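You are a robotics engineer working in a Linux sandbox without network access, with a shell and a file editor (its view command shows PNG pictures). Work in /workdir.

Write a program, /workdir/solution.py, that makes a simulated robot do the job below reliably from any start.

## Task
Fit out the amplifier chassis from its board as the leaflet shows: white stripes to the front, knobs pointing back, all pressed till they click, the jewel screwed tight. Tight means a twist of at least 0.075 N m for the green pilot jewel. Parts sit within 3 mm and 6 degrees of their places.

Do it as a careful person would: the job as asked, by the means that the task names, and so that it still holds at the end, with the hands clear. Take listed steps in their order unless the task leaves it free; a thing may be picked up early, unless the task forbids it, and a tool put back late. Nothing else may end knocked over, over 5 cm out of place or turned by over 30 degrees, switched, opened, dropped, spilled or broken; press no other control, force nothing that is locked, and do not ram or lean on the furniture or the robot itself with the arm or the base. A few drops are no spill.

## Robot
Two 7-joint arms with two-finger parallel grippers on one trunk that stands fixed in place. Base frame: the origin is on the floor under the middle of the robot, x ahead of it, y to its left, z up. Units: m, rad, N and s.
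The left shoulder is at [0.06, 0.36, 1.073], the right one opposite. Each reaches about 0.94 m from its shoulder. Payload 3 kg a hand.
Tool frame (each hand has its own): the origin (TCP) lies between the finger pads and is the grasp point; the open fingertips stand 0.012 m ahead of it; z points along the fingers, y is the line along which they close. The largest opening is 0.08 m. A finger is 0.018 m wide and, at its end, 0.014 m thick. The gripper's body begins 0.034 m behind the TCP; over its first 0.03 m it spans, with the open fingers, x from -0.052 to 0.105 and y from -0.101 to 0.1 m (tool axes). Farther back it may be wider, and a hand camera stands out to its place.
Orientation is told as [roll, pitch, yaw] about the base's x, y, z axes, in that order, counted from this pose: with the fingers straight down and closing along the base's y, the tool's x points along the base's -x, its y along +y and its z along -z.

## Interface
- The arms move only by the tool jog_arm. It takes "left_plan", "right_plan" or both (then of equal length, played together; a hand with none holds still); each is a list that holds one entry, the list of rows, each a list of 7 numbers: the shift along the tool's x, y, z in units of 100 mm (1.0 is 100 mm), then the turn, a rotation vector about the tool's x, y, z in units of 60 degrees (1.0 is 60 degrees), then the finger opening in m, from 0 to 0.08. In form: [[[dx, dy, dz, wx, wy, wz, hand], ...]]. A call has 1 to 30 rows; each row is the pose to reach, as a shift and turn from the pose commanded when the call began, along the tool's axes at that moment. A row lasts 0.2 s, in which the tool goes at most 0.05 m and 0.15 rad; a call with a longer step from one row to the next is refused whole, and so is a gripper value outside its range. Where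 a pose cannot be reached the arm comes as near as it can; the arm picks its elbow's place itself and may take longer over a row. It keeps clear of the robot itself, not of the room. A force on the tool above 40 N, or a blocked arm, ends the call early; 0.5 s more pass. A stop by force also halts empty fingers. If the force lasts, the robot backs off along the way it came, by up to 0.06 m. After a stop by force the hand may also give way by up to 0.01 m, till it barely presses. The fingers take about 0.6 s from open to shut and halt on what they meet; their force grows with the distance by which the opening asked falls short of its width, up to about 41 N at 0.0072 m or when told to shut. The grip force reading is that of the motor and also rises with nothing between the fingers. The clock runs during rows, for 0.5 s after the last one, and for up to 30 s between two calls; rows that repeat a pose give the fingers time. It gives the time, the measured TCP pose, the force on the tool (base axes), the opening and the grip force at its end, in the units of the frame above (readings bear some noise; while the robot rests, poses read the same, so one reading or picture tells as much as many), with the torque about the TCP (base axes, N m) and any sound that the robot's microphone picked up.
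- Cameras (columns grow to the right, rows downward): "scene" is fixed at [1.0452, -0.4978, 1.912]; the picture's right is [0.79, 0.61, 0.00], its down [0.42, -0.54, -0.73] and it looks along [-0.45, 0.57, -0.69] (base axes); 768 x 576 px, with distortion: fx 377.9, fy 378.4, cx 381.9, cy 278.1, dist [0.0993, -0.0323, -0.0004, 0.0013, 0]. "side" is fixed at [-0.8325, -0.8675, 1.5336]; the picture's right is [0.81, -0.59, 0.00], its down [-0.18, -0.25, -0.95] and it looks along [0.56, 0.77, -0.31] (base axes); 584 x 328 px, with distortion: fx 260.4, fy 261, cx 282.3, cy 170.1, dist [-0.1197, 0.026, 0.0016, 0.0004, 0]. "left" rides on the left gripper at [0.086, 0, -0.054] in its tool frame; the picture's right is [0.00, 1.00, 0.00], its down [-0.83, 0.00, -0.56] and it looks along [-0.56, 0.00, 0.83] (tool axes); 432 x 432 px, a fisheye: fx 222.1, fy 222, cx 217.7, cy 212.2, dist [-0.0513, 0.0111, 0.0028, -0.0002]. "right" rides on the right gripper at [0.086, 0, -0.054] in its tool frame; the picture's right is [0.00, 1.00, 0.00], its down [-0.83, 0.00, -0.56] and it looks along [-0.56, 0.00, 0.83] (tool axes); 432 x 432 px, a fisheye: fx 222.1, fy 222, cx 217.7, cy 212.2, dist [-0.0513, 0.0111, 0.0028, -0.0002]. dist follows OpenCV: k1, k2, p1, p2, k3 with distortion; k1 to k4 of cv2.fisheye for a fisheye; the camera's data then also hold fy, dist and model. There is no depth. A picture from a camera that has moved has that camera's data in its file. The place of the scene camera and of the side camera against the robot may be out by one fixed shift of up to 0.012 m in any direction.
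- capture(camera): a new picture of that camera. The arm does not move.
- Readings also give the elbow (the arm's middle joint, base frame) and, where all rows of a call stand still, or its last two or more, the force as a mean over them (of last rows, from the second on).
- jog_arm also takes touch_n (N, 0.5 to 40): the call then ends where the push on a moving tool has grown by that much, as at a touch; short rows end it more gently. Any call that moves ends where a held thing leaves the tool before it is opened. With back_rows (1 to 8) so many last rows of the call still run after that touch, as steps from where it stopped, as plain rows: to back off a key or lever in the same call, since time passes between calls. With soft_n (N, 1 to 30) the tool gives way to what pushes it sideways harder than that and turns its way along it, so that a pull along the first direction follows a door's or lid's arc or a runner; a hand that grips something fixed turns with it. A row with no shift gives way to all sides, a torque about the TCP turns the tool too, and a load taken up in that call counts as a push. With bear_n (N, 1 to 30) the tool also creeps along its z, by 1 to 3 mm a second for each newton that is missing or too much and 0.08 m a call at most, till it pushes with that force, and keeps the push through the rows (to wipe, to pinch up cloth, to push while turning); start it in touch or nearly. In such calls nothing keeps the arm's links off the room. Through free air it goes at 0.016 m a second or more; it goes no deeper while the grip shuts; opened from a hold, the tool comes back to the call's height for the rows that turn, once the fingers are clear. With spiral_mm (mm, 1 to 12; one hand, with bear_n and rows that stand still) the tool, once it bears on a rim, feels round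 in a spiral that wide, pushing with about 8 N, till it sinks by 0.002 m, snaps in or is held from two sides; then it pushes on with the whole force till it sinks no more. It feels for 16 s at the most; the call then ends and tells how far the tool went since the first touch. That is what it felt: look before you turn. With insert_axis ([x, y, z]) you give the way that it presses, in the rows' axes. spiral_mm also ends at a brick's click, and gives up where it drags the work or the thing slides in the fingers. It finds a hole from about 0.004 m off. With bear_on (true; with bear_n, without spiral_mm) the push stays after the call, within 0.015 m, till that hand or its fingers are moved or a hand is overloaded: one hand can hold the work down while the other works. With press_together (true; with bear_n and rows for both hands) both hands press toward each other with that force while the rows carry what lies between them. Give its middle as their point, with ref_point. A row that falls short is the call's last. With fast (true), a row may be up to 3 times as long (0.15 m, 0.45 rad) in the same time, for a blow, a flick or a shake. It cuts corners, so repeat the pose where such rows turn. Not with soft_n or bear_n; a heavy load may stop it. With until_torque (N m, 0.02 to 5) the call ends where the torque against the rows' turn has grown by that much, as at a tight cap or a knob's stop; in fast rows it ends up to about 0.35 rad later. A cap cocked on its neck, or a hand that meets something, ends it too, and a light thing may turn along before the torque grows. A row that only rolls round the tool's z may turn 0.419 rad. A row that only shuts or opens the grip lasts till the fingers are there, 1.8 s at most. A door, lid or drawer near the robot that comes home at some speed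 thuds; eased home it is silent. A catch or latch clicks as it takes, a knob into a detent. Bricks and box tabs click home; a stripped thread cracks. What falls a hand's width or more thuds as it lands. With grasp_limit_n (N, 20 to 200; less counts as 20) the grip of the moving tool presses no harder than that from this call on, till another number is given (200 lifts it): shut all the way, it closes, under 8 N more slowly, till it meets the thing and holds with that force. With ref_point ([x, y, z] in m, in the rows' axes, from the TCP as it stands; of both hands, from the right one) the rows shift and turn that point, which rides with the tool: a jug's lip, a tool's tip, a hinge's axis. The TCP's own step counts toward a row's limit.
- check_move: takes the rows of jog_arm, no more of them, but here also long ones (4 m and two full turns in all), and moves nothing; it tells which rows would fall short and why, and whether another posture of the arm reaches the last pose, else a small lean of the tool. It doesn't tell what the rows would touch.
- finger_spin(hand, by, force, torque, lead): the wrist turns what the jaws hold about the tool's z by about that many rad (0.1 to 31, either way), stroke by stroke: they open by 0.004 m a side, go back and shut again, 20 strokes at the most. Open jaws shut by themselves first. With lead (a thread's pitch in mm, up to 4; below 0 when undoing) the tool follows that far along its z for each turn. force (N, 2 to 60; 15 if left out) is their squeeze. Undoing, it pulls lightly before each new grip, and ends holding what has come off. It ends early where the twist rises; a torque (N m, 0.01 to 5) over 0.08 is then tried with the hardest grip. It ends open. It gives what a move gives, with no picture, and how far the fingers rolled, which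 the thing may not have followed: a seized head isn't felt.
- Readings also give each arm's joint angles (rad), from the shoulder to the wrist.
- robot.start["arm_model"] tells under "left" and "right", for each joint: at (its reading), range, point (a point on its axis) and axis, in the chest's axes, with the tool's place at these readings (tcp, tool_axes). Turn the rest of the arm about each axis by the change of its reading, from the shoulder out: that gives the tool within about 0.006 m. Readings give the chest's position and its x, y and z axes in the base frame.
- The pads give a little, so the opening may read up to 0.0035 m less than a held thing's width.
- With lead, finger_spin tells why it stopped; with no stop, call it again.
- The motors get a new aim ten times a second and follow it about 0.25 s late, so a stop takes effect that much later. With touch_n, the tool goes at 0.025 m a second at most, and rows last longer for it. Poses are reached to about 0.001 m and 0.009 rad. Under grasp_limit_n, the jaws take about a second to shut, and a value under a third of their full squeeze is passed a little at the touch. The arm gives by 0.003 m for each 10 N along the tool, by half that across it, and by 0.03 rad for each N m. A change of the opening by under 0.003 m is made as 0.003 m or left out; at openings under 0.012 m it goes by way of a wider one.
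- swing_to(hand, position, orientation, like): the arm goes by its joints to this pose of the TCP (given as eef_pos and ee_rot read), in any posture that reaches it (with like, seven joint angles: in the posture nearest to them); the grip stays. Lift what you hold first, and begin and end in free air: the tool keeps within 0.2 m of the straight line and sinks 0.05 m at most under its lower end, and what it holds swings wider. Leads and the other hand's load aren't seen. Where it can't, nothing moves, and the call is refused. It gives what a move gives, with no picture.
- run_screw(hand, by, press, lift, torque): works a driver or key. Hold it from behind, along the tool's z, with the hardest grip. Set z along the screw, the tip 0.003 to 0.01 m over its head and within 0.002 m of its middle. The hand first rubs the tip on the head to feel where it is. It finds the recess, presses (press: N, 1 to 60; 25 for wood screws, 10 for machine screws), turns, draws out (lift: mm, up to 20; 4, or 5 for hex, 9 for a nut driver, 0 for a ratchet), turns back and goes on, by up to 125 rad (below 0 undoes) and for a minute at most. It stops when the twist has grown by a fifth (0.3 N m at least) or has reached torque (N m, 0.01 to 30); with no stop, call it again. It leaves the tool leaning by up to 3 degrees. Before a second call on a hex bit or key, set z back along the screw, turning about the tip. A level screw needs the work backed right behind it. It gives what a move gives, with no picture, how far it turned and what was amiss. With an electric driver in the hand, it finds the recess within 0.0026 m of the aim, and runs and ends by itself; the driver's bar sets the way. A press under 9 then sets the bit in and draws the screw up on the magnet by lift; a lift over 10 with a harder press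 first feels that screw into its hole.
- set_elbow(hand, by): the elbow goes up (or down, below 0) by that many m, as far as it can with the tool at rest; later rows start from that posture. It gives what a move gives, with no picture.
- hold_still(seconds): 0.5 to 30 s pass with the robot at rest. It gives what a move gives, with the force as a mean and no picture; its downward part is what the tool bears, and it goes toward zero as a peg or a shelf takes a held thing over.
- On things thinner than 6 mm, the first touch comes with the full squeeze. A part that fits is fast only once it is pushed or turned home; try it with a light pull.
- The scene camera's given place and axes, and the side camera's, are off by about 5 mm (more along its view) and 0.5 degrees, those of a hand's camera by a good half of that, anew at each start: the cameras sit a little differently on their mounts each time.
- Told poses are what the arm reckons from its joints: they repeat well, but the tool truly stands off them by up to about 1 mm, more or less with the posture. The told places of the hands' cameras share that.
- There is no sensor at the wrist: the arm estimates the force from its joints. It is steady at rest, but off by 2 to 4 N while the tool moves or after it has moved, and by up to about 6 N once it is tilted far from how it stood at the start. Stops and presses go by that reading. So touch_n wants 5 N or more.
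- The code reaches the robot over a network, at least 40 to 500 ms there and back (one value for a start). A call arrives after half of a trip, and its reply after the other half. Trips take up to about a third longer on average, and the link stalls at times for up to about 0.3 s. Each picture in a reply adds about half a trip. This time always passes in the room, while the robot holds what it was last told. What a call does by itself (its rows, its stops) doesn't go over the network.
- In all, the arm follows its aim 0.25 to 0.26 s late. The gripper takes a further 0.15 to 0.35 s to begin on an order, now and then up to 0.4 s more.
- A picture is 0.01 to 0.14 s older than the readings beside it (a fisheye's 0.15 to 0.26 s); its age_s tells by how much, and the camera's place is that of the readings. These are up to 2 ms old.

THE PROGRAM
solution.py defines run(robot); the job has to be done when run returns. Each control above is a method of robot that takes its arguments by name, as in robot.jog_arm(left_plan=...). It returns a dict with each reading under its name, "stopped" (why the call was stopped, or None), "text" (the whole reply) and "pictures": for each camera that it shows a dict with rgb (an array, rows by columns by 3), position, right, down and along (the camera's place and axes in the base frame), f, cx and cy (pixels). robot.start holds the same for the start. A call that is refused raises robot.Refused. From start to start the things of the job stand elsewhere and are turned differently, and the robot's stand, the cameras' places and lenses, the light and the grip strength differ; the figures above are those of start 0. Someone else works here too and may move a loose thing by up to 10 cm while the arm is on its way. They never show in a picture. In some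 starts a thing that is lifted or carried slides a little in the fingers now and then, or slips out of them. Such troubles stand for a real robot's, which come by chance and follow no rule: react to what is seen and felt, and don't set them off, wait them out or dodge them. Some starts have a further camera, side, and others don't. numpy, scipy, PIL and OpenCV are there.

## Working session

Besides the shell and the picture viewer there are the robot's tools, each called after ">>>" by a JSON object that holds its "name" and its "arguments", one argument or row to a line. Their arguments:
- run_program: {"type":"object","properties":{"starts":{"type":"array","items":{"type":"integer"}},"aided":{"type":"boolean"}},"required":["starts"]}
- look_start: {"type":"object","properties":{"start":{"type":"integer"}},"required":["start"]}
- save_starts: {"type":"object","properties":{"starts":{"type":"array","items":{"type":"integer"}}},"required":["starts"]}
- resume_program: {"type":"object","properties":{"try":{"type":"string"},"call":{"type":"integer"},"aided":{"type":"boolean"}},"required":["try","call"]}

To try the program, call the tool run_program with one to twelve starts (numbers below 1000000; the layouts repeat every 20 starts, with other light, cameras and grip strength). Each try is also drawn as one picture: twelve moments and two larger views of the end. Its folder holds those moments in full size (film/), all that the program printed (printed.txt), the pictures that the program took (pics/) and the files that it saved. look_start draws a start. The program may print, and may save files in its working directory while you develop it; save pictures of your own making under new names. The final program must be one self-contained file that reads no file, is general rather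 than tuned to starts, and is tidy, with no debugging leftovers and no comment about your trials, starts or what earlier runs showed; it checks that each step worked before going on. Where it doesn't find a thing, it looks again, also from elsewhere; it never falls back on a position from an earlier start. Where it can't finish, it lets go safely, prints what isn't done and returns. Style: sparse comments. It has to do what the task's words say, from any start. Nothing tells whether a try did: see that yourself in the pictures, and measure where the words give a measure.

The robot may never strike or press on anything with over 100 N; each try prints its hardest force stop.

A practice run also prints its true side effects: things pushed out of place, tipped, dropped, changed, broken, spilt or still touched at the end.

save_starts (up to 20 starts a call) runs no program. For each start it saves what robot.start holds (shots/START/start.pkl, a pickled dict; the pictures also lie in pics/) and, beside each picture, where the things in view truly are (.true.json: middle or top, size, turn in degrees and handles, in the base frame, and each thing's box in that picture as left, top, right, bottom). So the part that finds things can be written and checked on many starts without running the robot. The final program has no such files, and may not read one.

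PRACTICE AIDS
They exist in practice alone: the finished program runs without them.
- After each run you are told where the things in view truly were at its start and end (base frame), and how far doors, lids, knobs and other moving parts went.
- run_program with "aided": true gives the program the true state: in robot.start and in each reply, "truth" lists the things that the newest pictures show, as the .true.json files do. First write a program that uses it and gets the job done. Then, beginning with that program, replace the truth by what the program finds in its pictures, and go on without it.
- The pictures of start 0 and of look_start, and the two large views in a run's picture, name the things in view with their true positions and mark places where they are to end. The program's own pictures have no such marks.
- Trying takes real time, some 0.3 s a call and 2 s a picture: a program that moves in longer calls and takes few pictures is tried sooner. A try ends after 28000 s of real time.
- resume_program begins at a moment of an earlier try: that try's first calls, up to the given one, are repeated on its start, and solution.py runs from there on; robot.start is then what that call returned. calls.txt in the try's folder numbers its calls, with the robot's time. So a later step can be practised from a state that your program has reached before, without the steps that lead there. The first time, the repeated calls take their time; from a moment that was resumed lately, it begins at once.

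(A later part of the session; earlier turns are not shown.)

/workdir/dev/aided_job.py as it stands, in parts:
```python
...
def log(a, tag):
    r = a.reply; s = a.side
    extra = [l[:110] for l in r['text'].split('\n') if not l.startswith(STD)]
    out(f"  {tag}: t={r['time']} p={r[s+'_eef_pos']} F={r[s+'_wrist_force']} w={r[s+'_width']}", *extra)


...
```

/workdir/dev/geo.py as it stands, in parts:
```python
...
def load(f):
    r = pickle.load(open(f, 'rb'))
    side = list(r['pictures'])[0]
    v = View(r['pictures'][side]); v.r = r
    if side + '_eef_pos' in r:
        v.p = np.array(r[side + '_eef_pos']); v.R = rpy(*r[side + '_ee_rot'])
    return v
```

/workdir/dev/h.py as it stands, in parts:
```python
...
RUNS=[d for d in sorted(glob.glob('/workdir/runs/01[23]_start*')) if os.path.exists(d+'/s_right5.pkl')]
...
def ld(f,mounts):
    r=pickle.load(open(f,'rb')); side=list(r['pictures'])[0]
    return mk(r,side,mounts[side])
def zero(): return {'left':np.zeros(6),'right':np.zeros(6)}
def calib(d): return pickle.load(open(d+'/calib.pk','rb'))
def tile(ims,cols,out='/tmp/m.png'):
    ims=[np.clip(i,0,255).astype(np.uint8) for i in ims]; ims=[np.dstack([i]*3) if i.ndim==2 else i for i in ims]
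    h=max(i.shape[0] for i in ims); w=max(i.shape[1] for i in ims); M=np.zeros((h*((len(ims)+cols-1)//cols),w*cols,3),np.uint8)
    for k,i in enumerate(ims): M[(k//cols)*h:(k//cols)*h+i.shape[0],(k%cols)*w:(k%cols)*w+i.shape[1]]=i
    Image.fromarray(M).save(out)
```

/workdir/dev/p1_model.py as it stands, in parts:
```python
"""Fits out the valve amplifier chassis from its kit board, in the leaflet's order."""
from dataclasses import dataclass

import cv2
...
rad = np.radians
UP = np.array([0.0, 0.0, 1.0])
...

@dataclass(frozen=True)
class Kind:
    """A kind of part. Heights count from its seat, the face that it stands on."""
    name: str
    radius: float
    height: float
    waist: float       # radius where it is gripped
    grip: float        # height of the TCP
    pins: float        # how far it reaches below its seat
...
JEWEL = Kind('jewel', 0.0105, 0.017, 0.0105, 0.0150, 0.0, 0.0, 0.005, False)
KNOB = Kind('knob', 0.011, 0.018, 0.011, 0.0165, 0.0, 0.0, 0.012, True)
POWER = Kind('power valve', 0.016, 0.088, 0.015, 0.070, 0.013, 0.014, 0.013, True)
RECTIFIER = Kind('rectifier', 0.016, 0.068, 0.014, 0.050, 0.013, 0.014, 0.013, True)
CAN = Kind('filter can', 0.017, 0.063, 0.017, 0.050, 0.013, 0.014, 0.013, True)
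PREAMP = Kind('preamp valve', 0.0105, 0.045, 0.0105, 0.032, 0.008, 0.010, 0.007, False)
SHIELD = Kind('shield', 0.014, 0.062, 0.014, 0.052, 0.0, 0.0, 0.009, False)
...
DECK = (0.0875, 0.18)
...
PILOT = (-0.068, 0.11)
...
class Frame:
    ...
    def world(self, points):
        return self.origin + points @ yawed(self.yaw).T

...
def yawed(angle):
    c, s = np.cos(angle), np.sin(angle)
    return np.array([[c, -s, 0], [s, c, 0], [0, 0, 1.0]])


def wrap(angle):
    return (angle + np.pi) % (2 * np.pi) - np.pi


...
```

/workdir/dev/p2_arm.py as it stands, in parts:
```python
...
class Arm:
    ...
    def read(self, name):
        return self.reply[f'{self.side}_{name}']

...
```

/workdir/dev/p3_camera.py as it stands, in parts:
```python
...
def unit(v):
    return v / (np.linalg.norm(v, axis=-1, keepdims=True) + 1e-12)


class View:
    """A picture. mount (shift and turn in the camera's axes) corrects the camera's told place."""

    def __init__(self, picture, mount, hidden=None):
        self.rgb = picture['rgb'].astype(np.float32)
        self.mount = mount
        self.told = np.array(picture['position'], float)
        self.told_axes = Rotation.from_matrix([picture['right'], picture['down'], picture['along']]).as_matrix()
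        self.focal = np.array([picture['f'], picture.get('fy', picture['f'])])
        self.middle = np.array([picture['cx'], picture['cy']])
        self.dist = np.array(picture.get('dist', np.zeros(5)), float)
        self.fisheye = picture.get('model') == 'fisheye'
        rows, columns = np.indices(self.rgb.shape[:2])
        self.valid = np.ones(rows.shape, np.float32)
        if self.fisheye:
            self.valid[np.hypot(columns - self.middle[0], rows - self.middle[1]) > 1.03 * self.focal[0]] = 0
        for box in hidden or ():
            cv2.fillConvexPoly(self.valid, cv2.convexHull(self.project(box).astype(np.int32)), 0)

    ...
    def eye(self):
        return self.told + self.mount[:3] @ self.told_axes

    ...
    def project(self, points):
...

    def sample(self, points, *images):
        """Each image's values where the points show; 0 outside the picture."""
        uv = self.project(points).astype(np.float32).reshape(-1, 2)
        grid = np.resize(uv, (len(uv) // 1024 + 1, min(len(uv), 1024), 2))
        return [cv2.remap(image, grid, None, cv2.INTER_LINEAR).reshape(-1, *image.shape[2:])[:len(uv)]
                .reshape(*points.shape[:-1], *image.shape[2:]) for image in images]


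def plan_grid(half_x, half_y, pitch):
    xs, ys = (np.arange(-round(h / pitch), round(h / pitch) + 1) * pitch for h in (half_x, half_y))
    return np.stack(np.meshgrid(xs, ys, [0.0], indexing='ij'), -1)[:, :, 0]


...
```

View /tmp/m.png

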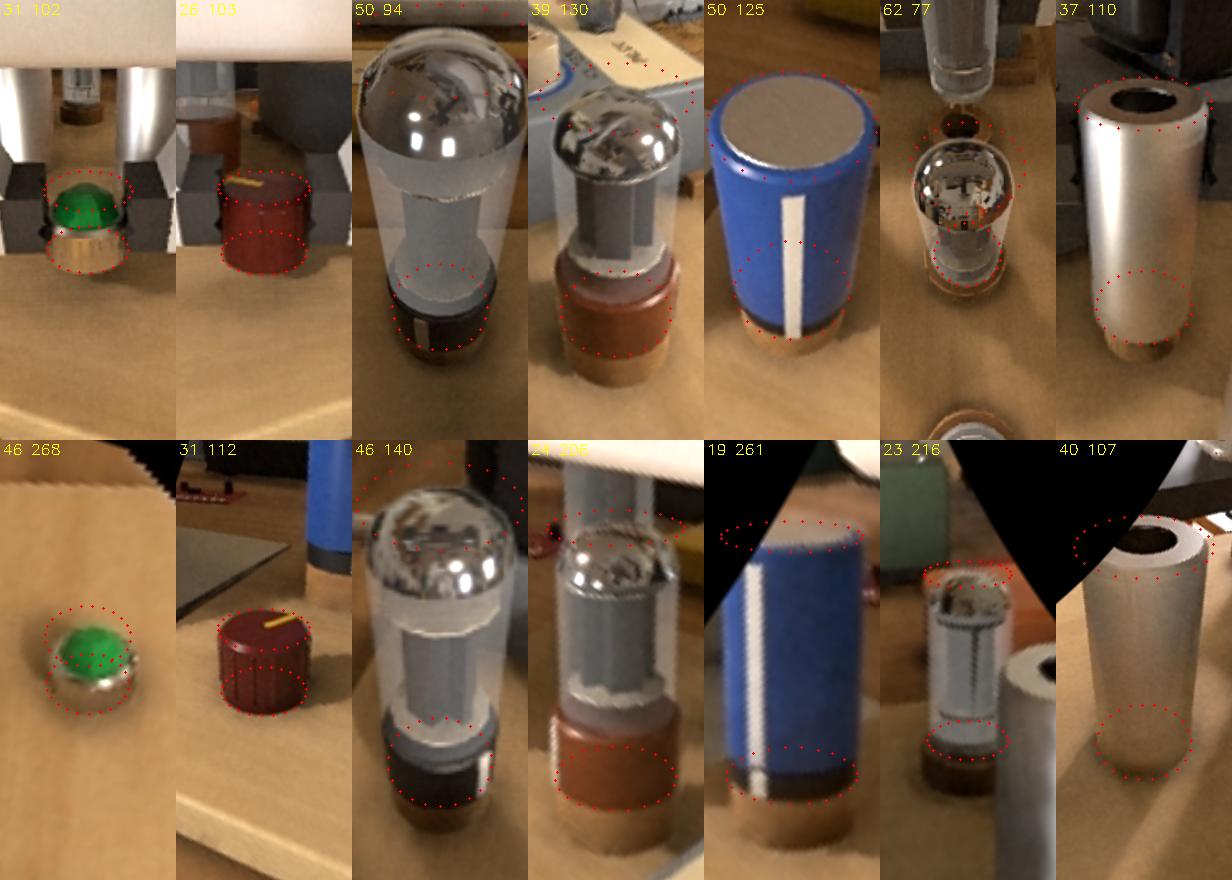

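```bash
cd /workdir && cat >> dev/h.py <<'E'
NAMES = {JEWEL: 'green pilot jewel', KNOB: 'oxblood pointer knob', POWER: 'tall power valve', RECTIFIER: 'brown-based rectifier valve', CAN: 'blue filter can', PREAMP: 'small preamp valve', SHIELD: 'valve shield'}
KINDS={n:k for k,n in NAMES.items()}
def true_parts(r):
    return [(KINDS[t['name']],np.array([*t['centre'][:2],t['foot_top_z'][1]-KINDS[t['name']].height]),wrap(rad(t['yaw']+90)),t['tilt']) for t in r['truth'] if t['name'] in KINDS]
E
cat > /tmp/t4.py <<'E'
import sys; sys.path.insert(0,'/workdir/dev')
from h import *
from collections import defaultdict
B={'power base':(POWER,.016,.004,.018,0),'power glass':(POWER,.015,.03,.066,0),'power dome':(POWER,.011,.082,.083,.7),'rect base':(RECTIFIER,.016,.004,.018,0),'rect glass':(RECTIFIER,.014,.028,.048,0),
'can side':(CAN,.017,.012,.055,0),'can top':(CAN,.008,.063,.063,1),'pre glass':(PREAMP,.0105,.006,.03,0),'pre dome':(PREAMP,.007,.042,.042,.7),'shield lo':(SHIELD,.014,.005,.03,0),'shield hi':(SHIELD,.014,.03,.058,0),'shield top':(SHIELD,.0105,.062,.062,1),'shield hole':(SHIELD,.003,.062,.062,1),
'knob side':(KNOB,.011,.003,.015,0),'knob top':(KNOB,.006,.018,.018,1),'jewel':(JEWEL,.005,.015,.015,.8),'jewel ring':(JEWEL,.0105,.003,.006,0),'board':(KNOB,.025,0,0,1),'cup':(RECTIFIER,.016,-.011,-.004,0)}
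D=defaultdict(list)
def feat(rgb): 
    l=np.log(rgb+8); return np.stack([l[...,0]-l[...,1],l[...,2]-l[...,1],l.mean(-1)],-1)
for d in RUNS:
    o,y,m=calib(d); ch=Frame(o,y)
    vs=[ld(f,m) for f in sorted(glob.glob(d+'/s_*.pkl'))]
    ref={}
    for s,i in (('left',4),('right',8)):
        g=ch.world(plan_grid(.006,.03,.002)+[.015,-0.02,0]); ref[s]=np.median(feat(vs[i].sample(g,vs[i].rgb)[0]).reshape(-1,3),0)
        g=ch.world(plan_grid(.01,.1,.002)+[-.068,0.0,0]); st=np.median(feat(vs[i].sample(g,vs[i].rgb)[0]).reshape(-1,3),0)
        D['deck raw'].append(ref[s][None]); D['strip-deck'].append((st-ref[s])[None])
    for v in vs:
        med=np.median(feat(v.rgb)[v.valid>0],0); D['median-deck'].append((med-ref[v.side])[None])
        for k,seat,turn,tilt in true_parts(v.r):
            if np.linalg.norm(seat-v.eye)>0.24: continue
            a0=np.arctan2(*(v.eye-seat)[1::-1])
            for n,(kk,r,h0,h1,_) in B.items():
                if kk is not k: continue
                P=np.array([seat+r*yawed(a0+a)[:,0]+UP*h for a in (-.8,-.4,0,.4,.8) for h in np.linspace(h0,h1,4)])
                c,ok=v.sample(P,v.rgb,v.valid)
                D[n].append((feat(c)-ref[v.side])[ok>.99])
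for n,c in D.items():
    c=np.vstack(c); q=np.percentile(c,[16,50,84],axis=0); print(f'{n:12s}',len(c),q[1],(q[2]-q[0])/2)
E
python3 /tmp/t4.py
```

```text
deck raw     30 [ 0.04 -0.09  4.36] [0.03 0.04 0.15]
strip-deck   30 [ 0.11 -0.19  0.57] [0.01 0.02 0.11]
median-deck  180 [ 0.15 -0.22  0.07] [0.07 0.09 0.14]
can side     300 [-0.03  0.33 -0.13] [0.11 0.18 0.27]
can top      300 [ 0.12 -0.1   0.1 ] [0.01 0.01 0.12]
rect base    600 [ 0.38 -0.37 -0.18] [0.06 0.1  0.3 ]
rect glass   600 [ 0.05 -0.02  0.26] [0.05 0.04 0.28]
cup          600 [ 0.28 -0.35  0.05] [0.03 0.04 0.3 ]
knob side    900 [ 0.34 -0.32 -0.52] [0.1  0.1  0.41]
knob top     900 [ 0.63 -0.14 -0.57] [0.08 0.29 0.15]
board        900 [ 0.2  -0.3   0.27] [0.02 0.02 0.22]
power base   30 [ 0.2  -0.26 -1.15] [0.04 0.05 0.08]Traceback (most recent call last):
  File "/tmp/t4.py", line 29, in <module>
    c=np.vstack(c); q=np.percentile(c,[16,50,84],axis=0); print(f'{n:12s}',len(c),q[1],(q[2]-q[0])/2)
                      ~~~~~~~~~~~~~^^^^^^^^^^^^^^^^^^^^^
    return _quantile_unchecked(
        a, q, axis, out, overwrite_input, method, keepdims, weights)
    return _ureduce(a,
                    func=_quantile_ureduce_func,
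    ...<5 lines>...
                    overwrite_input=overwrite_input,
                    method=method)
    r = func(a, **kwargs)
    result = _quantile(arr,
                       quantiles=q,
    ...<2 lines>...
                       out=out,
                       weights=wgt)
    slices_having_nans = np.isnan(arr[-1, ...])
                                  ~~~^^^^^^^^^
IndexError: index -1 is out of bounds for axis 0 with size 0
```

```bash
cd /workdir && cat > /tmp/t5.py <<'E'
import sys; sys.path.insert(0,'/workdir/dev')
from h import *
d=RUNS[2]; o,y,m=calib(d)
vs=[ld(d+f,m) for f in ('/s_left1.pkl','/v017.pkl','/v019.pkl')]
tile([np.where(v.valid[...,None]>0,v.rgb,v.rgb*0.7+[0,0,80])[::-1,::-1] for v in vs],3)
print([(k.name,s) for k,s,_,_ in true_parts(vs[0].r)])
E
python3 /tmp/t5.py
```

```text
[('filter can', array([0.75, 0.36, 0.91])), ('rectifier', array([0.75, 0.29, 0.91])), ('power valve', array([0.82, 0.29, 0.91])), ('power valve', array([0.82, 0.36, 0.91])), ('preamp valve', array([ 0.82, -0.17,  0.9 ])), ('preamp valve', array([ 0.82, -0.23,  0.9 ])), ('preamp valve', array([ 0.82, -0.28,  0.9 ])), ('shield', array([ 0.75, -0.17,  0.9 ])), ('shield', array([ 0.75, -0.23,  0.9 ])), ('shield', array([ 0.75, -0.28,  0.9 ])), ('knob', array([0.68, 0.29, 0.9 ])), ('knob', array([0.68, 0.36, 0.9 ])), ('jewel', array([ 0.68, -0.23,  0.9 ]))]
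```

View /tmp/m.png

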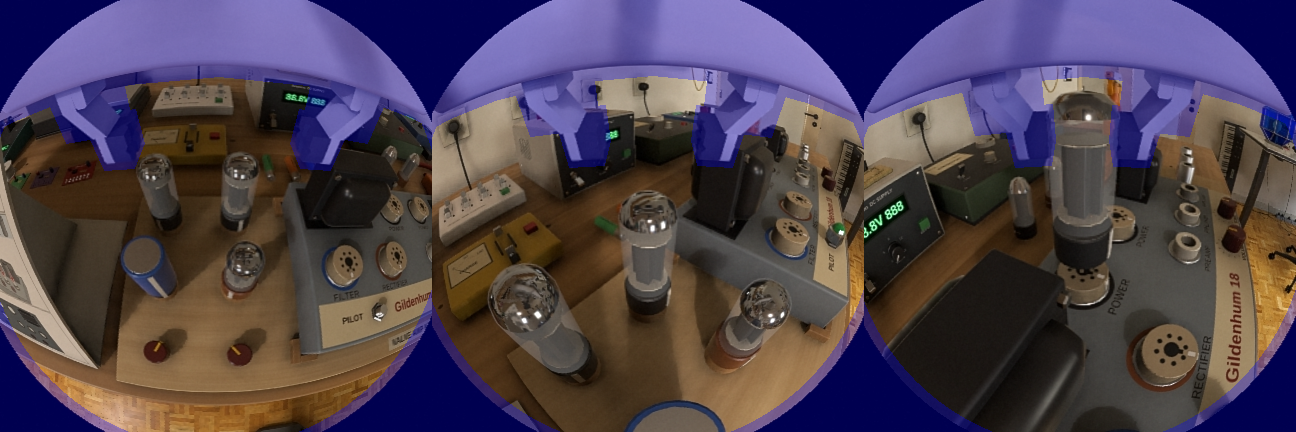

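```bash
cd /workdir && sed -i 's/>0.24: continue/>0.3: continue/; s/^for n,c in D.items():/for n,c in D.items():\n    if not sum(map(len,c)): continue/' /tmp/t4.py && python3 /tmp/t4.py
```

```text
deck raw     30 [ 0.04 -0.09  4.36] [0.03 0.04 0.15]
strip-deck   30 [ 0.11 -0.19  0.57] [0.01 0.02 0.11]
median-deck  180 [ 0.15 -0.22  0.07] [0.07 0.09 0.14]
can side     600 [-0.06  0.36 -0.27] [0.12 0.19 0.41]
can top      600 [ 0.11 -0.09  0.16] [0.01 0.02 0.12]
rect base    1200 [ 0.42 -0.42 -0.46] [0.07 0.12 0.44]
rect glass   1200 [ 0.06 -0.04  0.06] [0.05 0.05 0.41]
cup          1200 [ 0.29 -0.39 -0.2 ] [0.04 0.07 0.48]
power base   1375 [ 0.13 -0.12 -1.04] [0.08 0.11 0.45]
power glass  1340 [ 0.03 -0.01  0.15] [0.04 0.04 0.26]
power dome   1340 [ 0.06 -0.04  0.09] [0.03 0.05 0.27]
knob side    1580 [ 0.41 -0.35 -0.74] [0.14 0.12 0.48]
knob top     1580 [ 0.64 -0.14 -0.58] [0.07 0.24 0.14]
board        1580 [ 0.2  -0.29  0.26] [0.02 0.02 0.24]
pre glass    2787 [0.   0.03 0.39] [0.03 0.03 0.19]
pre dome     2700 [ 0.07 -0.05  0.2 ] [0.03 0.03 0.23]
shield lo    3004 [ 0.13 -0.17  0.2 ] [0.05 0.1  0.25]
shield hi    3000 [ 0.11 -0.12  0.29] [0.07 0.12 0.3 ]
shield top   3000 [ 0.07 -0.06  0.5 ] [0.03 0.03 0.17]
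shield hole  3000 [ 0.29 -0.47 -0.7 ] [0.06 0.16 0.42]
jewel        920 [-0.86 -0.68 -0.3 ] [0.16 0.04 0.18]
jewel ring   920 [ 0.19 -0.29 -0.  ] [0.05 0.1  0.2 ]
```

```bash
cd /workdir && cat > dev/p4_parts.py <<'E'


# ---------------------------------------------------------------- finding the parts

# Colours against the deck's grey: log red/green, log blue/green, log brightness; then their spreads.
COLOURS = {
    'glass': ((0.03, -0.01, 0.20), (0.08, 0.08, 0.50)),
    'chrome': ((0.06, -0.04, 0.15), (0.08, 0.10, 0.70)),
    'steel': ((0.08, -0.08, 0.45), (0.07, 0.11, 0.50)),
    'black': ((0.10, -0.10, -1.2), (0.25, 0.30, 0.50)),
    'hollow': ((0.25, -0.35, -0.9), (0.30, 0.40, 0.55)),
    'brown': ((0.44, -0.40, -0.4), (0.12, 0.20, 0.60)),
    'oxblood': ((0.58, -0.22, -0.6), (0.20, 0.25, 0.60)),
    'blue': ((-0.12, 0.48, -0.2), (0.20, 0.25, 0.70)),
    'green': ((-0.80, -0.62, -0.2), (0.35, 0.30, 0.70)),
    'mirror': ((0.17, -0.25, 0.1), (0.20, 0.25, 0.90))}


def dome(radius, foot, colour):
    return [(radius * np.cos(a), foot + radius * np.sin(a), colour) for a in rad(np.arange(15, 91, 15))]


# Outlines from the middle of the seat to the top: radius, height, colour on the way there.
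PROFILES = {
    JEWEL: [(0.005, 0, 'hollow'), (0.0105, 0, 'mirror'), (0.0105, 0.008, 'mirror'), (0.0088, 0.008, 'mirror')]
    + dome(0.0088, 0.008, 'green'),
    KNOB: [(0.011, 0, 'oxblood'), (0.011, 0.018, 'oxblood'), (0, 0.018, 'oxblood')],
    POWER: [(0.016, 0, 'black'), (0.016, 0.022, 'black'), (0.015, 0.022, 'black'), (0.015, 0.073, 'glass')]
    + dome(0.015, 0.073, 'chrome'),
    RECTIFIER: [(0.016, 0, 'hollow'), (0.016, 0.022, 'brown'), (0.014, 0.022, 'brown'), (0.014, 0.054, 'glass')]
    + dome(0.014, 0.054, 'chrome'),
    CAN: [(0.017, 0, 'black'), (0.017, 0.006, 'black'), (0.017, 0.062, 'blue'), (0.0148, 0.063, 'blue'), (0, 0.063, 'steel')],
    PREAMP: [(0.0105, 0, 'glass'), (0.0105, 0.0345, 'glass')] + dome(0.0105, 0.0345, 'chrome'),
    SHIELD: [(0.0125, 0, 'hollow'), (0.014, 0, 'steel'), (0.014, 0.062, 'steel'), (0.0075, 0.062, 'steel'),
             (0, 0.062, 'hollow')]}


@cache
def skin(kind):
    """Sample points of a kind: on its flanks, round its rims and on its faces."""
    flanks, rims, faces = [], [], []
    a, before, was = np.zeros(2), None, None
    for *b, colour in PROFILES[kind]:
        length = np.linalg.norm(b - a)
        normal = unit(b - a)[::-1] * [1, -1]
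        if before is not None and (colour != was or normal @ before < 0.9):
            rims += [(*a, angle, *before, *normal) for angle in np.arange(0, 6.28, 0.006 / max(a[0], 0.006))]
        count = int(np.ceil(length / 0.005))
        for t in (np.arange(count) + 0.5) / count:
            r, h = a + t * (b - a)
            flanks += [(r, h, side, *normal, length / count) for side in (-1, 1) if normal[0] > 0.1]
            faces += [(r, h, angle, *normal, r * length / count, *np.ravel(COLOURS[colour]))
                      for angle in rad(np.arange(0, 360, 45) + 22.5 * (len(faces) % 16 > 0))]
        a, before, was = np.array(b), normal, colour
    return (np.array(rows).T for rows in (flanks, rims, faces)).__iter__() and [np.array(rows).T for rows in (flanks, rims, faces)]


def evidence(kind, view, seats, axes):
    """For each pose: how well the edges and the colours agree, and the share of the part that is in the picture."""
    flanks, rims, faces = skin(kind)
    seats, axes = seats[:, None], axes[:, None]
    to_eye = view.eye - seats
    up = (to_eye * axes).sum(-1)
    front = unit(to_eye - up[..., None] * axes)
    out, side = (to_eye * front).sum(-1), np.cross(axes, front)

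    def place(r, h, angle):
        radial = np.cos(angle)[..., None] * front + np.sin(angle)[..., None] * side
        return seats + r[:, None] * radial + h[:, None] * axes, radial

    def facing(r, h, angle, normal):
        return normal[0] * (out * np.cos(angle) - r) + normal[1] * (up - h)

    r, h, sign, *normal, length = flanks
    cosine = (r - normal[1] * (up - h) / normal[0]) / (out + 1e-9)
    flank, radial = place(r, h, sign * np.arccos(np.clip(cosine, -1, 1)))
    flank_way = np.cross(normal[0][:, None] * radial + normal[1][:, None] * axes, unit(view.eye - flank))
    r, h, angle = rims[:3]
    rim, radial = place(r, h, angle)
    shows = np.maximum(facing(r, h, angle, rims[3:5]), facing(r, h, angle, rims[5:7])) > 0
    points, ways = np.concatenate([flank, rim], 1), np.concatenate([flank_way, np.cross(axes, radial)], 1)
    weight = np.concatenate([(np.abs(cosine) < 1) * length, shows * 0.004], 1)
    pixels = view.project(points)
    tu, tv = np.moveaxis(unit(view.project(points + 0.001 * ways) - pixels), -1, 0)
    (uu, uv, vv), valid = (np.moveaxis(x, -1, 0) for x in view.pick(pixels, view.slopes, view.valid[..., None]))
    across = np.sqrt(np.maximum(tv * tv * uu - 2 * tu * tv * uv + tu * tu * vv, 0))
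    along = np.sqrt(np.maximum(uu + vv - across ** 2, 0))
    seen = weight * valid[0]
    edges = (seen * (across - along) / (across + along + EDGE)).sum(1) / (seen.sum(1) + 1e-9)

    r, h, angle, *normal, area = faces[:6]
    tones, valid = view.sample(place(r, h, angle)[0], view.tones, view.valid)
    area = area * np.maximum(facing(r, h, angle, normal), 0) * valid
    alike = np.exp(-0.5 * (((tones - view.camera.grey - faces[6:9].T) / faces[9:].T) ** 2).sum(-1))
    return edges, (area * alike).sum(1) / (area.sum(1) + 1e-12), seen.sum(1) / weight.sum(1)


EDGE = 0.08


def likeness(kind, views, seats, axes, colour_weight=0.5):
    total = shown = 0
    for view in views:
        edges, colours, share = evidence(kind, view, seats, axes)
        total, shown = total + share * (edges + colour_weight * colours), shown + share
    return total / np.maximum(shown, 0.6 * min(len(views), 2))


def refine(kind, views, seat, axis, shifts, leans=(), pivot=0.0, rounds=7, count=120, colour_weight=0.3):
    """(likeness, seat, axis) of the best pose within about those shifts and leans of the given one."""
    moves = np.array([[*s, 0, 0, 0] for s in shifts] + [[0, 0, 0, *lean] for lean in leans])
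    rng = np.random.default_rng(0)
    mean, spread = np.zeros(len(moves)), np.eye(len(moves))
    for _ in range(rounds):
        tries = np.vstack([mean, rng.multivariate_normal(mean, spread, count)])
        axes = unit(axis + tries @ moves[:, 3:])
        seats = seat + tries @ moves[:, :3] + pivot * (axis - axes)
        scores = likeness(kind, views, seats, axes, colour_weight)
        top = tries[np.argsort(0.003 * (tries ** 2).sum(1) - scores)[:count // 10]]
        mean, spread = top.mean(0), np.cov(top.T).reshape(spread.shape) + 0.1 * spread
    return scores[0], seats[0], axes[0]
E
python3 - <<'E'
s=open('/workdir/dev/p4_parts.py').read()
s=s.replace("return (np.array(rows).T for rows in (flanks, rims, faces)).__iter__() and [np.array","return [np.array")
open('/workdir/dev/p4_parts.py','w').write(s)
s=open('/workdir/dev/p1_model.py').read()
s=s.replace("from dataclasses import dataclass\n","from dataclasses import dataclass, field\nfrom functools import cache, cached_property\n")
open('/workdir/dev/p1_model.py','w').write(s)
s=open('/workdir/dev/p3_camera.py').read()
s=s.replace('''class View:
    """A picture. mount (shift and turn in the camera's axes) corrects the camera's told place."""

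    def __init__(self, picture, mount, hidden=None):''','''@dataclass
class Camera:
    mount: np.ndarray = field(default_factory=lambda: np.zeros(6))     # off its told place: shift and turn
    grey: np.ndarray = field(default_factory=lambda: np.zeros(3))      # how it shows the deck


class View:
    def __init__(self, picture, camera, hidden=()):''').replace("self.mount = mount","self.camera = camera").replace("hidden or ()","hidden").replace("self.mount[","self.camera.mount[")
old=s[s.index("    def sample("):s.index("def plan_grid")]
s=s.replace(old,'''    @cached_property
    def tones(self):
        r, g, b = cv2.split(np.log(cv2.GaussianBlur(self.rgb, (0, 0), 0.7) + 8))
        return np.dstack([r - g, b - g, (r + g + b) / 3])

    @cached_property
    def slopes(self):
        du, dv = (cv2.Sobel(self.tones * np.float32([1.5, 1.5, 1]), -1, *order, scale=1 / 8) for order in ((1, 0), (0, 1)))
        return np.dstack([(du * du).sum(-1), (du * dv).sum(-1), (dv * dv).sum(-1)])

    @staticmethod
    def pick(pixels, *images):
        """Each image's values at the pixels; 0 outside it."""
        flat = pixels.astype(np.float32).reshape(-1, 2)
        grid = np.resize(flat, (len(flat) // 256 + 1, 256, 2))
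        return [cv2.remap(image, grid, None, cv2.INTER_LINEAR).reshape(-1, *image.shape[2:])[:len(flat)]
                .reshape(*pixels.shape[:-1], *image.shape[2:]) for image in images]

    def sample(self, points, *images):
        return self.pick(self.project(points), *images)


''')
s+='''

def balance(views, chassis):
    """Takes each camera's grey from the cream strip."""
    strip = chassis.world(plan_grid(0.01, DECK[1] - 0.02, 0.003) + [PILOT[0], 0, 0]).reshape(-1, 3)
    for view in views:
        samples = [tones[valid > 0.99] for tones, valid in
                   (v.sample(strip, v.tones, v.valid) for v in views if v.camera is view.camera)]
        view.camera.grey = np.median(np.vstack(samples), 0) - (0.11, -0.19, 0.57)
'''
open('/workdir/dev/p3_camera.py','w').write(s)
s=open('/workdir/dev/h.py').read()
s=s.replace("def zero(): return {'left':np.zeros(6),'right':np.zeros(6)}","def zero(): return {'left':Camera(),'right':Camera()}")
s=s.replace("def calib(d): return pickle.load(open(d+'/calib.pk','rb'))",'''def calib(d):
    o,y,m=pickle.load(open(d+'/calib.pk','rb')); cams={s:Camera(m[s]) for s in m}; ch=Frame(o,y)
    sv=[ld(f'{d}/s_{s}{k}.pkl',cams) for s in m for k in range(6)]
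    balance([v for v in sv if v.p[2]<1.1],ch)
    return ch,cams,sv''')
open('/workdir/dev/h.py','w').write(s)
E
cat > /tmp/t6.py <<'E'
import sys; sys.path.insert(0,'/workdir/dev')
from h import *
from collections import defaultdict
E=defaultdict(list); rng=np.random.default_rng(1); t=time.time()
for d in RUNS[:int(sys.argv[1])]:
    ch,cams,sv=calib(d)
    for f in sorted(glob.glob(d+'/v*.pkl')):
        v=ld(f,cams)
        if v.r['tag'] not in('hover','done'): continue
        c=[p for p in true_parts(v.r) if p[0].name==v.r['kind']]
        k,seat,turn,tilt=min(c,key=lambda p:np.linalg.norm((p[1]-v.p)[:2]))
        if tilt>1 or np.linalg.norm((seat-v.p)[:2])>0.01: continue
        s0=seat+[*rng.normal(0,0.002,2),0]
        sc,s,a=refine(k,[v],s0,UP,[(0.003,0,0),(0,0.003,0)])
        e=(s-seat)*1000; fw=unit(-v.R[:,0]*[1,1,0])
        ed,co,sh=evidence(k,v,s[None],a[None])
        E[k.name,v.r['tag']].append([e@fw,e@v.R[:,1],ed[0],co[0],sh[0]])
for k in sorted(E):
    e=np.array(E[k]); print(f'{k[0]:13s}{k[1]:6s}',len(e),'mean',e.mean(0),'sd',e.std(0)[:4],'max',np.abs(e[:,:2]).max(0),'min',e[:,2:4].min(0))
print(time.time()-t)
E
python3 /tmp/t6.py 15
```

```text
filter can   done   15 mean [0.2  0.64 0.5  0.5  1.  ] sd [1.05 1.04 0.03 0.04] max [1.69 2.69] min [0.45 0.44]
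filter can   hover  16 mean [0.22 0.63 0.55 0.68 1.  ] sd [0.84 0.75 0.02 0.04] max [1.92 1.86] min [0.52 0.61]
jewel        done   30 mean [ 2.32 -0.32  0.39  0.45  1.  ] sd [1.17 0.92 0.03 0.04] max [4.05 2.31] min [0.34 0.33]
jewel        hover  30 mean [ 2.56 -0.31  0.4   0.54  1.  ] sd [0.91 0.65 0.03 0.09] max [4.63 1.53] min [0.34 0.42]
knob         done   29 mean [-0.28  0.14  0.51  0.59  1.  ] sd [0.97 0.83 0.03 0.09] max [2.45 1.51] min [0.42 0.38]
knob         hover  31 mean [-1.06  0.16  0.46  0.7   1.  ] sd [0.77 0.7  0.03 0.06] max [2.43 1.24] min [0.41 0.53]
power valve  done   42 mean [-0.72  0.4   0.31  0.61  1.  ] sd [1.74 0.79 0.04 0.07] max [3.44 1.97] min [0.23 0.41]
power valve  hover  46 mean [-1.83  0.21  0.33  0.63  1.  ] sd [1.61 0.87 0.02 0.06] max [5.2  1.91] min [0.29 0.4 ]
preamp valve done   37 mean [1.99 0.09 0.43 0.72 1.  ] sd [0.91 0.75 0.03 0.06] max [3.63 1.57] min [0.36 0.57]
preamp valve hover  45 mean [0.35 0.03 0.5  0.64 1.  ] sd [0.94 0.57 0.03 0.1 ] max [3.7  1.26] min [0.41 0.33]
rectifier    done   15 mean [0.21 0.75 0.33 0.59 1.  ] sd [1.12 0.87 0.03 0.02] max [2.31 2.86] min [0.27 0.56]
rectifier    hover  16 mean [-0.72 -0.07  0.37  0.59  1.  ] sd [0.79 0.73 0.02 0.02] max [2.1  1.64] min [0.31 0.54]
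shield       done   43 mean [0.08 0.11 0.39 0.45 1.  ] sd [0.71 0.72 0.05 0.05] max [1.64 1.48] min [0.31 0.33]
shield       hover  45 mean [-0.15  0.05  0.36  0.5   1.  ] sd [0.54 0.52 0.05 0.09] max [1.58 1.35] min [0.27 0.28]
30.706586837768555
```

```bash
cd /workdir && cat > /tmp/t7.py <<'E'
import sys; sys.path.insert(0,'/workdir/dev')
from h import *
import h as H
from scipy.optimize import minimize
from collections import defaultdict
D=defaultdict(list)
for d in RUNS[:10]:
    ch,cams,sv=calib(d)
    for f in sorted(glob.glob(d+'/v*.pkl')):
        v=ld(f,cams)
        if v.r['tag'] not in('hover','done','over'): continue
        c=[p for p in true_parts(v.r) if p[0].name==v.r['kind']]
        k,seat,turn,tilt=min(c,key=lambda p:np.linalg.norm((p[1]-v.p)[:2]))
        if tilt>1 or np.linalg.norm((seat-v.p)[:2])>0.01: continue
        if len(D[k])<70 and (k in(RECTIFIER,CAN) or hash(f)%2): v.slopes; del v.rgb; D[k].append((v,seat))
def cap(r,foot,top,c): return [(r*np.cos(a),foot+(top-foot)*np.sin(a),c) for a in rad(np.arange(15,91,15))]
M={JEWEL:([10.5,8,8.8,8,17],lambda r,h,r2,f,t:[(0.005,0,'hollow'),(r,0,'mirror'),(r,h,'mirror'),(r2,f,'mirror')]+cap(r2,f,t,'green')),
POWER:([16,22,15,72,88,70,0.1],lambda r,h,r2,f,t,c,z:[(r,z,'black'),(r,h,'black'),(r2,h,'black'),(r2,c,'glass'),(r2,max(f,c+1e-4),'chrome')]+cap(r2,f,t,'chrome')),
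RECTIFIER:([16,22,14,54,68,52,0.1],lambda r,h,r2,f,t,c,z:[(r,z,'black'),(r,h,'brown'),(r2,h,'brown'),(r2,c,'glass'),(r2,max(f,c+1e-4),'chrome')]+cap(r2,f,t,'chrome')),
PREAMP:([10.5,35,45,34,0.1],lambda r2,f,t,c,z:[(r2,z,'glass'),(r2,c,'glass'),(r2,max(f,c+1e-4),'chrome')]+cap(r2,f,t,'chrome')),
KNOB:([11,11,18,0.1],lambda r,r2,t,z:[(r,z,'oxblood'),(r2,t,'oxblood'),(0,t,'oxblood')]),
CAN:([17,6,62,14.8,63],lambda r,h,t,r2,t2:[(r,0,'black'),(r,h,'black'),(r,t,'blue'),(r2,t2,'blue'),(0,t2,'steel')]),
SHIELD:([14,62,7.5],lambda r,t,r2:[(.0125,0,'hollow'),(r,0,'steel'),(r,t,'steel'),(r2,t,'steel'),(0,t,'hollow')])}
for k,(x0,mk_) in M.items():
    def f(x):
        PROFILES[k]=mk_(*(np.array(x)/1000)); skin.cache_clear()
        return -np.mean([evidence(k,v,s[None],UP[None])[0][0] for v,s in D[k]])
    x=np.array(x0,float); f0=f(x)
    for step in (1.5,0.7,0.35):
        for _ in range(2):
            for i in range(len(x)):
                c=[x+np.eye(len(x))[i]*step*j for j in (-2,-1,0,1,2)]; x=min(c,key=f)
    print(k.name,len(D[k]),x0,round(f0,3),'->',x,round(f(x),3),flush=True)
E
time python3 /tmp/t7.py
```

```text
jewel 35 [10.5, 8, 8.8, 8, 17] -0.275 -> [10.85  9.5   7.65 10.55 17.45] -0.379
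power valve 40 [16, 22, 15, 72, 88, 70, 0.1] -0.272 -> [16.   18.65 16.15 72.8  89.85 68.15 -1.05] -0.39
rectifier 31 [16, 22, 14, 54, 68, 52, 0.1] -0.292 -> [15.3  22.35 15.4  55.95 68.45 57.55 -3.15] -0.387
preamp valve 31 [10.5, 35, 45, 34, 0.1] -0.382 -> [10.5  39.15 45.   35.85 -0.25] -0.435
knob 34 [11, 11, 18, 0.1] -0.411 -> [10.65 10.3  17.65 -0.25] -0.436
filter can 31 [17, 6, 62, 14.8, 63] -0.445 -> [15.85  4.5  63.5  14.45 63.35] -0.481
shield 48 [14, 62, 7.5] -0.342 -> [13.2 62.   6.7] -0.401
real	0m29.586s
user	0m27.053s
sys	0m2.263s
```

```bash
cd /workdir && python3 - <<'E'
s=open('dev/p4_parts.py').read()
old=s[s.index("def dome("):s.index("@cache")]
s=s.replace(old,'''def dome(radius, foot, top, colour):
    return [(radius * np.cos(a), foot + (top - foot) * np.sin(a), colour) for a in rad(np.arange(15, 91, 15))]


# Outlines from the middle of the seat to the top, in mm: radius, height, colour on the way there.
PROFILES = {
    JEWEL: [(5, 0, 'hollow'), (10.5, 0, 'mirror'), (10.5, 9.5, 'mirror'), (8, 10, 'mirror')] + dome(8, 10, 17.4, 'green'),
    KNOB: [(10.8, 0, 'oxblood'), (10.5, 17.7, 'oxblood'), (0, 17.7, 'oxblood')],
    POWER: [(16, 0, 'black'), (16, 20, 'black'), (16, 69, 'glass'), (16, 73, 'chrome')] + dome(16, 73, 89, 'chrome'),
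    RECTIFIER: [(16, 0, 'hollow'), (16, 22, 'brown'), (15, 22, 'brown'), (15, 56, 'glass')] + dome(15, 56, 68.4, 'chrome'),
    CAN: [(17, 0, 'black'), (17, 5, 'black'), (17, 62, 'blue'), (14.6, 63, 'blue'), (0, 63, 'steel')],
    PREAMP: [(10.5, 0, 'glass'), (10.5, 36, 'glass'), (10.5, 38.5, 'chrome')] + dome(10.5, 38.5, 45, 'chrome'),
    SHIELD: [(12.5, 0, 'hollow'), (13.8, 0, 'steel'), (13.6, 62, 'steel'), (7, 62, 'steel'), (0, 62, 'hollow')]}


''').replace('''    for *b, colour in PROFILES[kind]:
''','''    for *b, colour in PROFILES[kind]:
        b = np.array(b) / 1000
''').replace("np.array(b), normal, colour","b, normal, colour")
open('dev/p4_parts.py','w').write(s)
E
python3 /tmp/t6.py 15
cat >> dev/h.py <<'E'
def overlay(k,v,seat,axis,size=110,zoom=3):
    fl,ri,_=skin(k); to=v.eye-seat; up=to@axis; fr=unit(to-up*axis); out=to@fr; sd=np.cross(axis,fr)
    P=[]
    for r,h,sg,n0,n1,_ in fl.T:
        c=(r-n1*(up-h)/n0)/out
        if abs(c)<1: P.append(seat+h*axis+r*(c*fr+sg*np.sqrt(1-c*c)*sd))
    for r,h,a,b0,b1,n0,n1 in ri.T:
        if max(b0*(out*np.cos(a)-r)+b1*(up-h),n0*(out*np.cos(a)-r)+n1*(up-h))>0: P.append(seat+h*axis+r*(np.cos(a)*fr+np.sin(a)*sd))
    uv=v.project(np.array(P)); c=uv.mean(0); size=max(size,1.15*np.ptp(uv,axis=0).max()); z=330/size
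    M=np.array([[-z,0,165+z*c[0]],[0,-z,165+z*c[1]]]); im=cv2.warpAffine(np.clip(v.rgb*1.3,0,255).astype(np.uint8),M,(330,330),flags=cv2.INTER_CUBIC)
    for p in uv: cv2.circle(im,tuple((M@[*p,1]).round().astype(int)),1,(255,0,0),-1)
    return im
E
cat > /tmp/t8.py <<'E'
import sys; sys.path.insert(0,'/workdir/dev')
from h import *
ims=[]
for d,ns in ((RUNS[0],(1,17,21,29)),(RUNS[2],(37,40,19,20))):
    ch,cams,sv=calib(d)
    for n in ns:
        v=ld(f'{d}/v{n:03d}.pkl',cams)
        c=[p for p in true_parts(v.r) if p[0].name==v.r['kind']]
        k,seat,turn,tilt=min(c,key=lambda p:np.linalg.norm((p[1]-v.p)[:2]))
        sc,s,a=refine(k,[v],seat,UP,[(0.003,0,0),(0,0.003,0)]); print((s-seat)*1000)
        ims.append(overlay(k,v,s,a,50))
tile(ims,4)
E
python3 /tmp/t8.py
```

```text
filter can   done   15 mean [0.08 0.56 0.5  0.51 1.  ] sd [1.02 1.08 0.03 0.04] max [1.58 2.88] min [0.45 0.45]
filter can   hover  16 mean [0.33 0.59 0.55 0.68 1.  ] sd [0.8  0.76 0.02 0.03] max [1.93 1.8 ] min [0.52 0.61]
jewel        done   30 mean [0.12 0.25 0.44 0.48 1.  ] sd [0.6  0.72 0.05 0.04] max [1.48 1.46] min [0.35 0.39]
jewel        hover  30 mean [0.08 0.4  0.4  0.6  1.  ] sd [0.73 0.65 0.03 0.12] max [1.89 1.69] min [0.35 0.43]
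knob         done   29 mean [-0.13  0.13  0.53  0.6   1.  ] sd [1.09 0.93 0.02 0.08] max [3.25 1.72] min [0.45 0.41]
knob         hover  31 mean [-0.63  0.17  0.5   0.7   1.  ] sd [0.8  0.67 0.02 0.08] max [2.42 0.99] min [0.46 0.53]
power valve  done   42 mean [0.14 0.21 0.46 0.64 1.  ] sd [1.18 0.82 0.03 0.07] max [2.62 1.48] min [0.4  0.47]
power valve  hover  46 mean [-0.23  0.16  0.46  0.65  1.  ] sd [1.31 0.76 0.03 0.06] max [2.82 1.82] min [0.38 0.39]
preamp valve done   37 mean [0.46 0.16 0.45 0.72 1.  ] sd [0.77 0.7  0.03 0.06] max [2.45 1.59] min [0.37 0.59]
preamp valve hover  45 mean [-0.11  0.    0.53  0.62  1.  ] sd [0.59 0.59 0.03 0.09] max [1.35 1.38] min [0.44 0.33]
rectifier    done   15 mean [0.8  0.43 0.34 0.63 1.  ] sd [0.99 0.85 0.03 0.02] max [2.7  1.96] min [0.28 0.59]
rectifier    hover  16 mean [ 0.29 -0.    0.38  0.61  1.  ] sd [0.84 0.73 0.02 0.02] max [1.75 1.3 ] min [0.31 0.57]
shield       done   43 mean [-0.07  0.17  0.43  0.46  1.  ] sd [0.71 0.71 0.05 0.05] max [1.62 1.55] min [0.34 0.33]
shield       hover  45 mean [-0.33  0.04  0.41  0.52  1.  ] sd [0.55 0.54 0.05 0.1 ] max [1.61 1.46] min [0.31 0.3 ]
31.363734245300293
[-0.46  0.67  0.  ]
[-0.25  1.72  0.  ]
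[0.92 2.67 0.  ]
[0.81 0.57 0.  ]
[-0.62  0.05  0.  ]
[-0.58 -0.57  0.  ]
[-0.15  0.29  0.  ]
[ 1.35 -0.58  0.  ]
```

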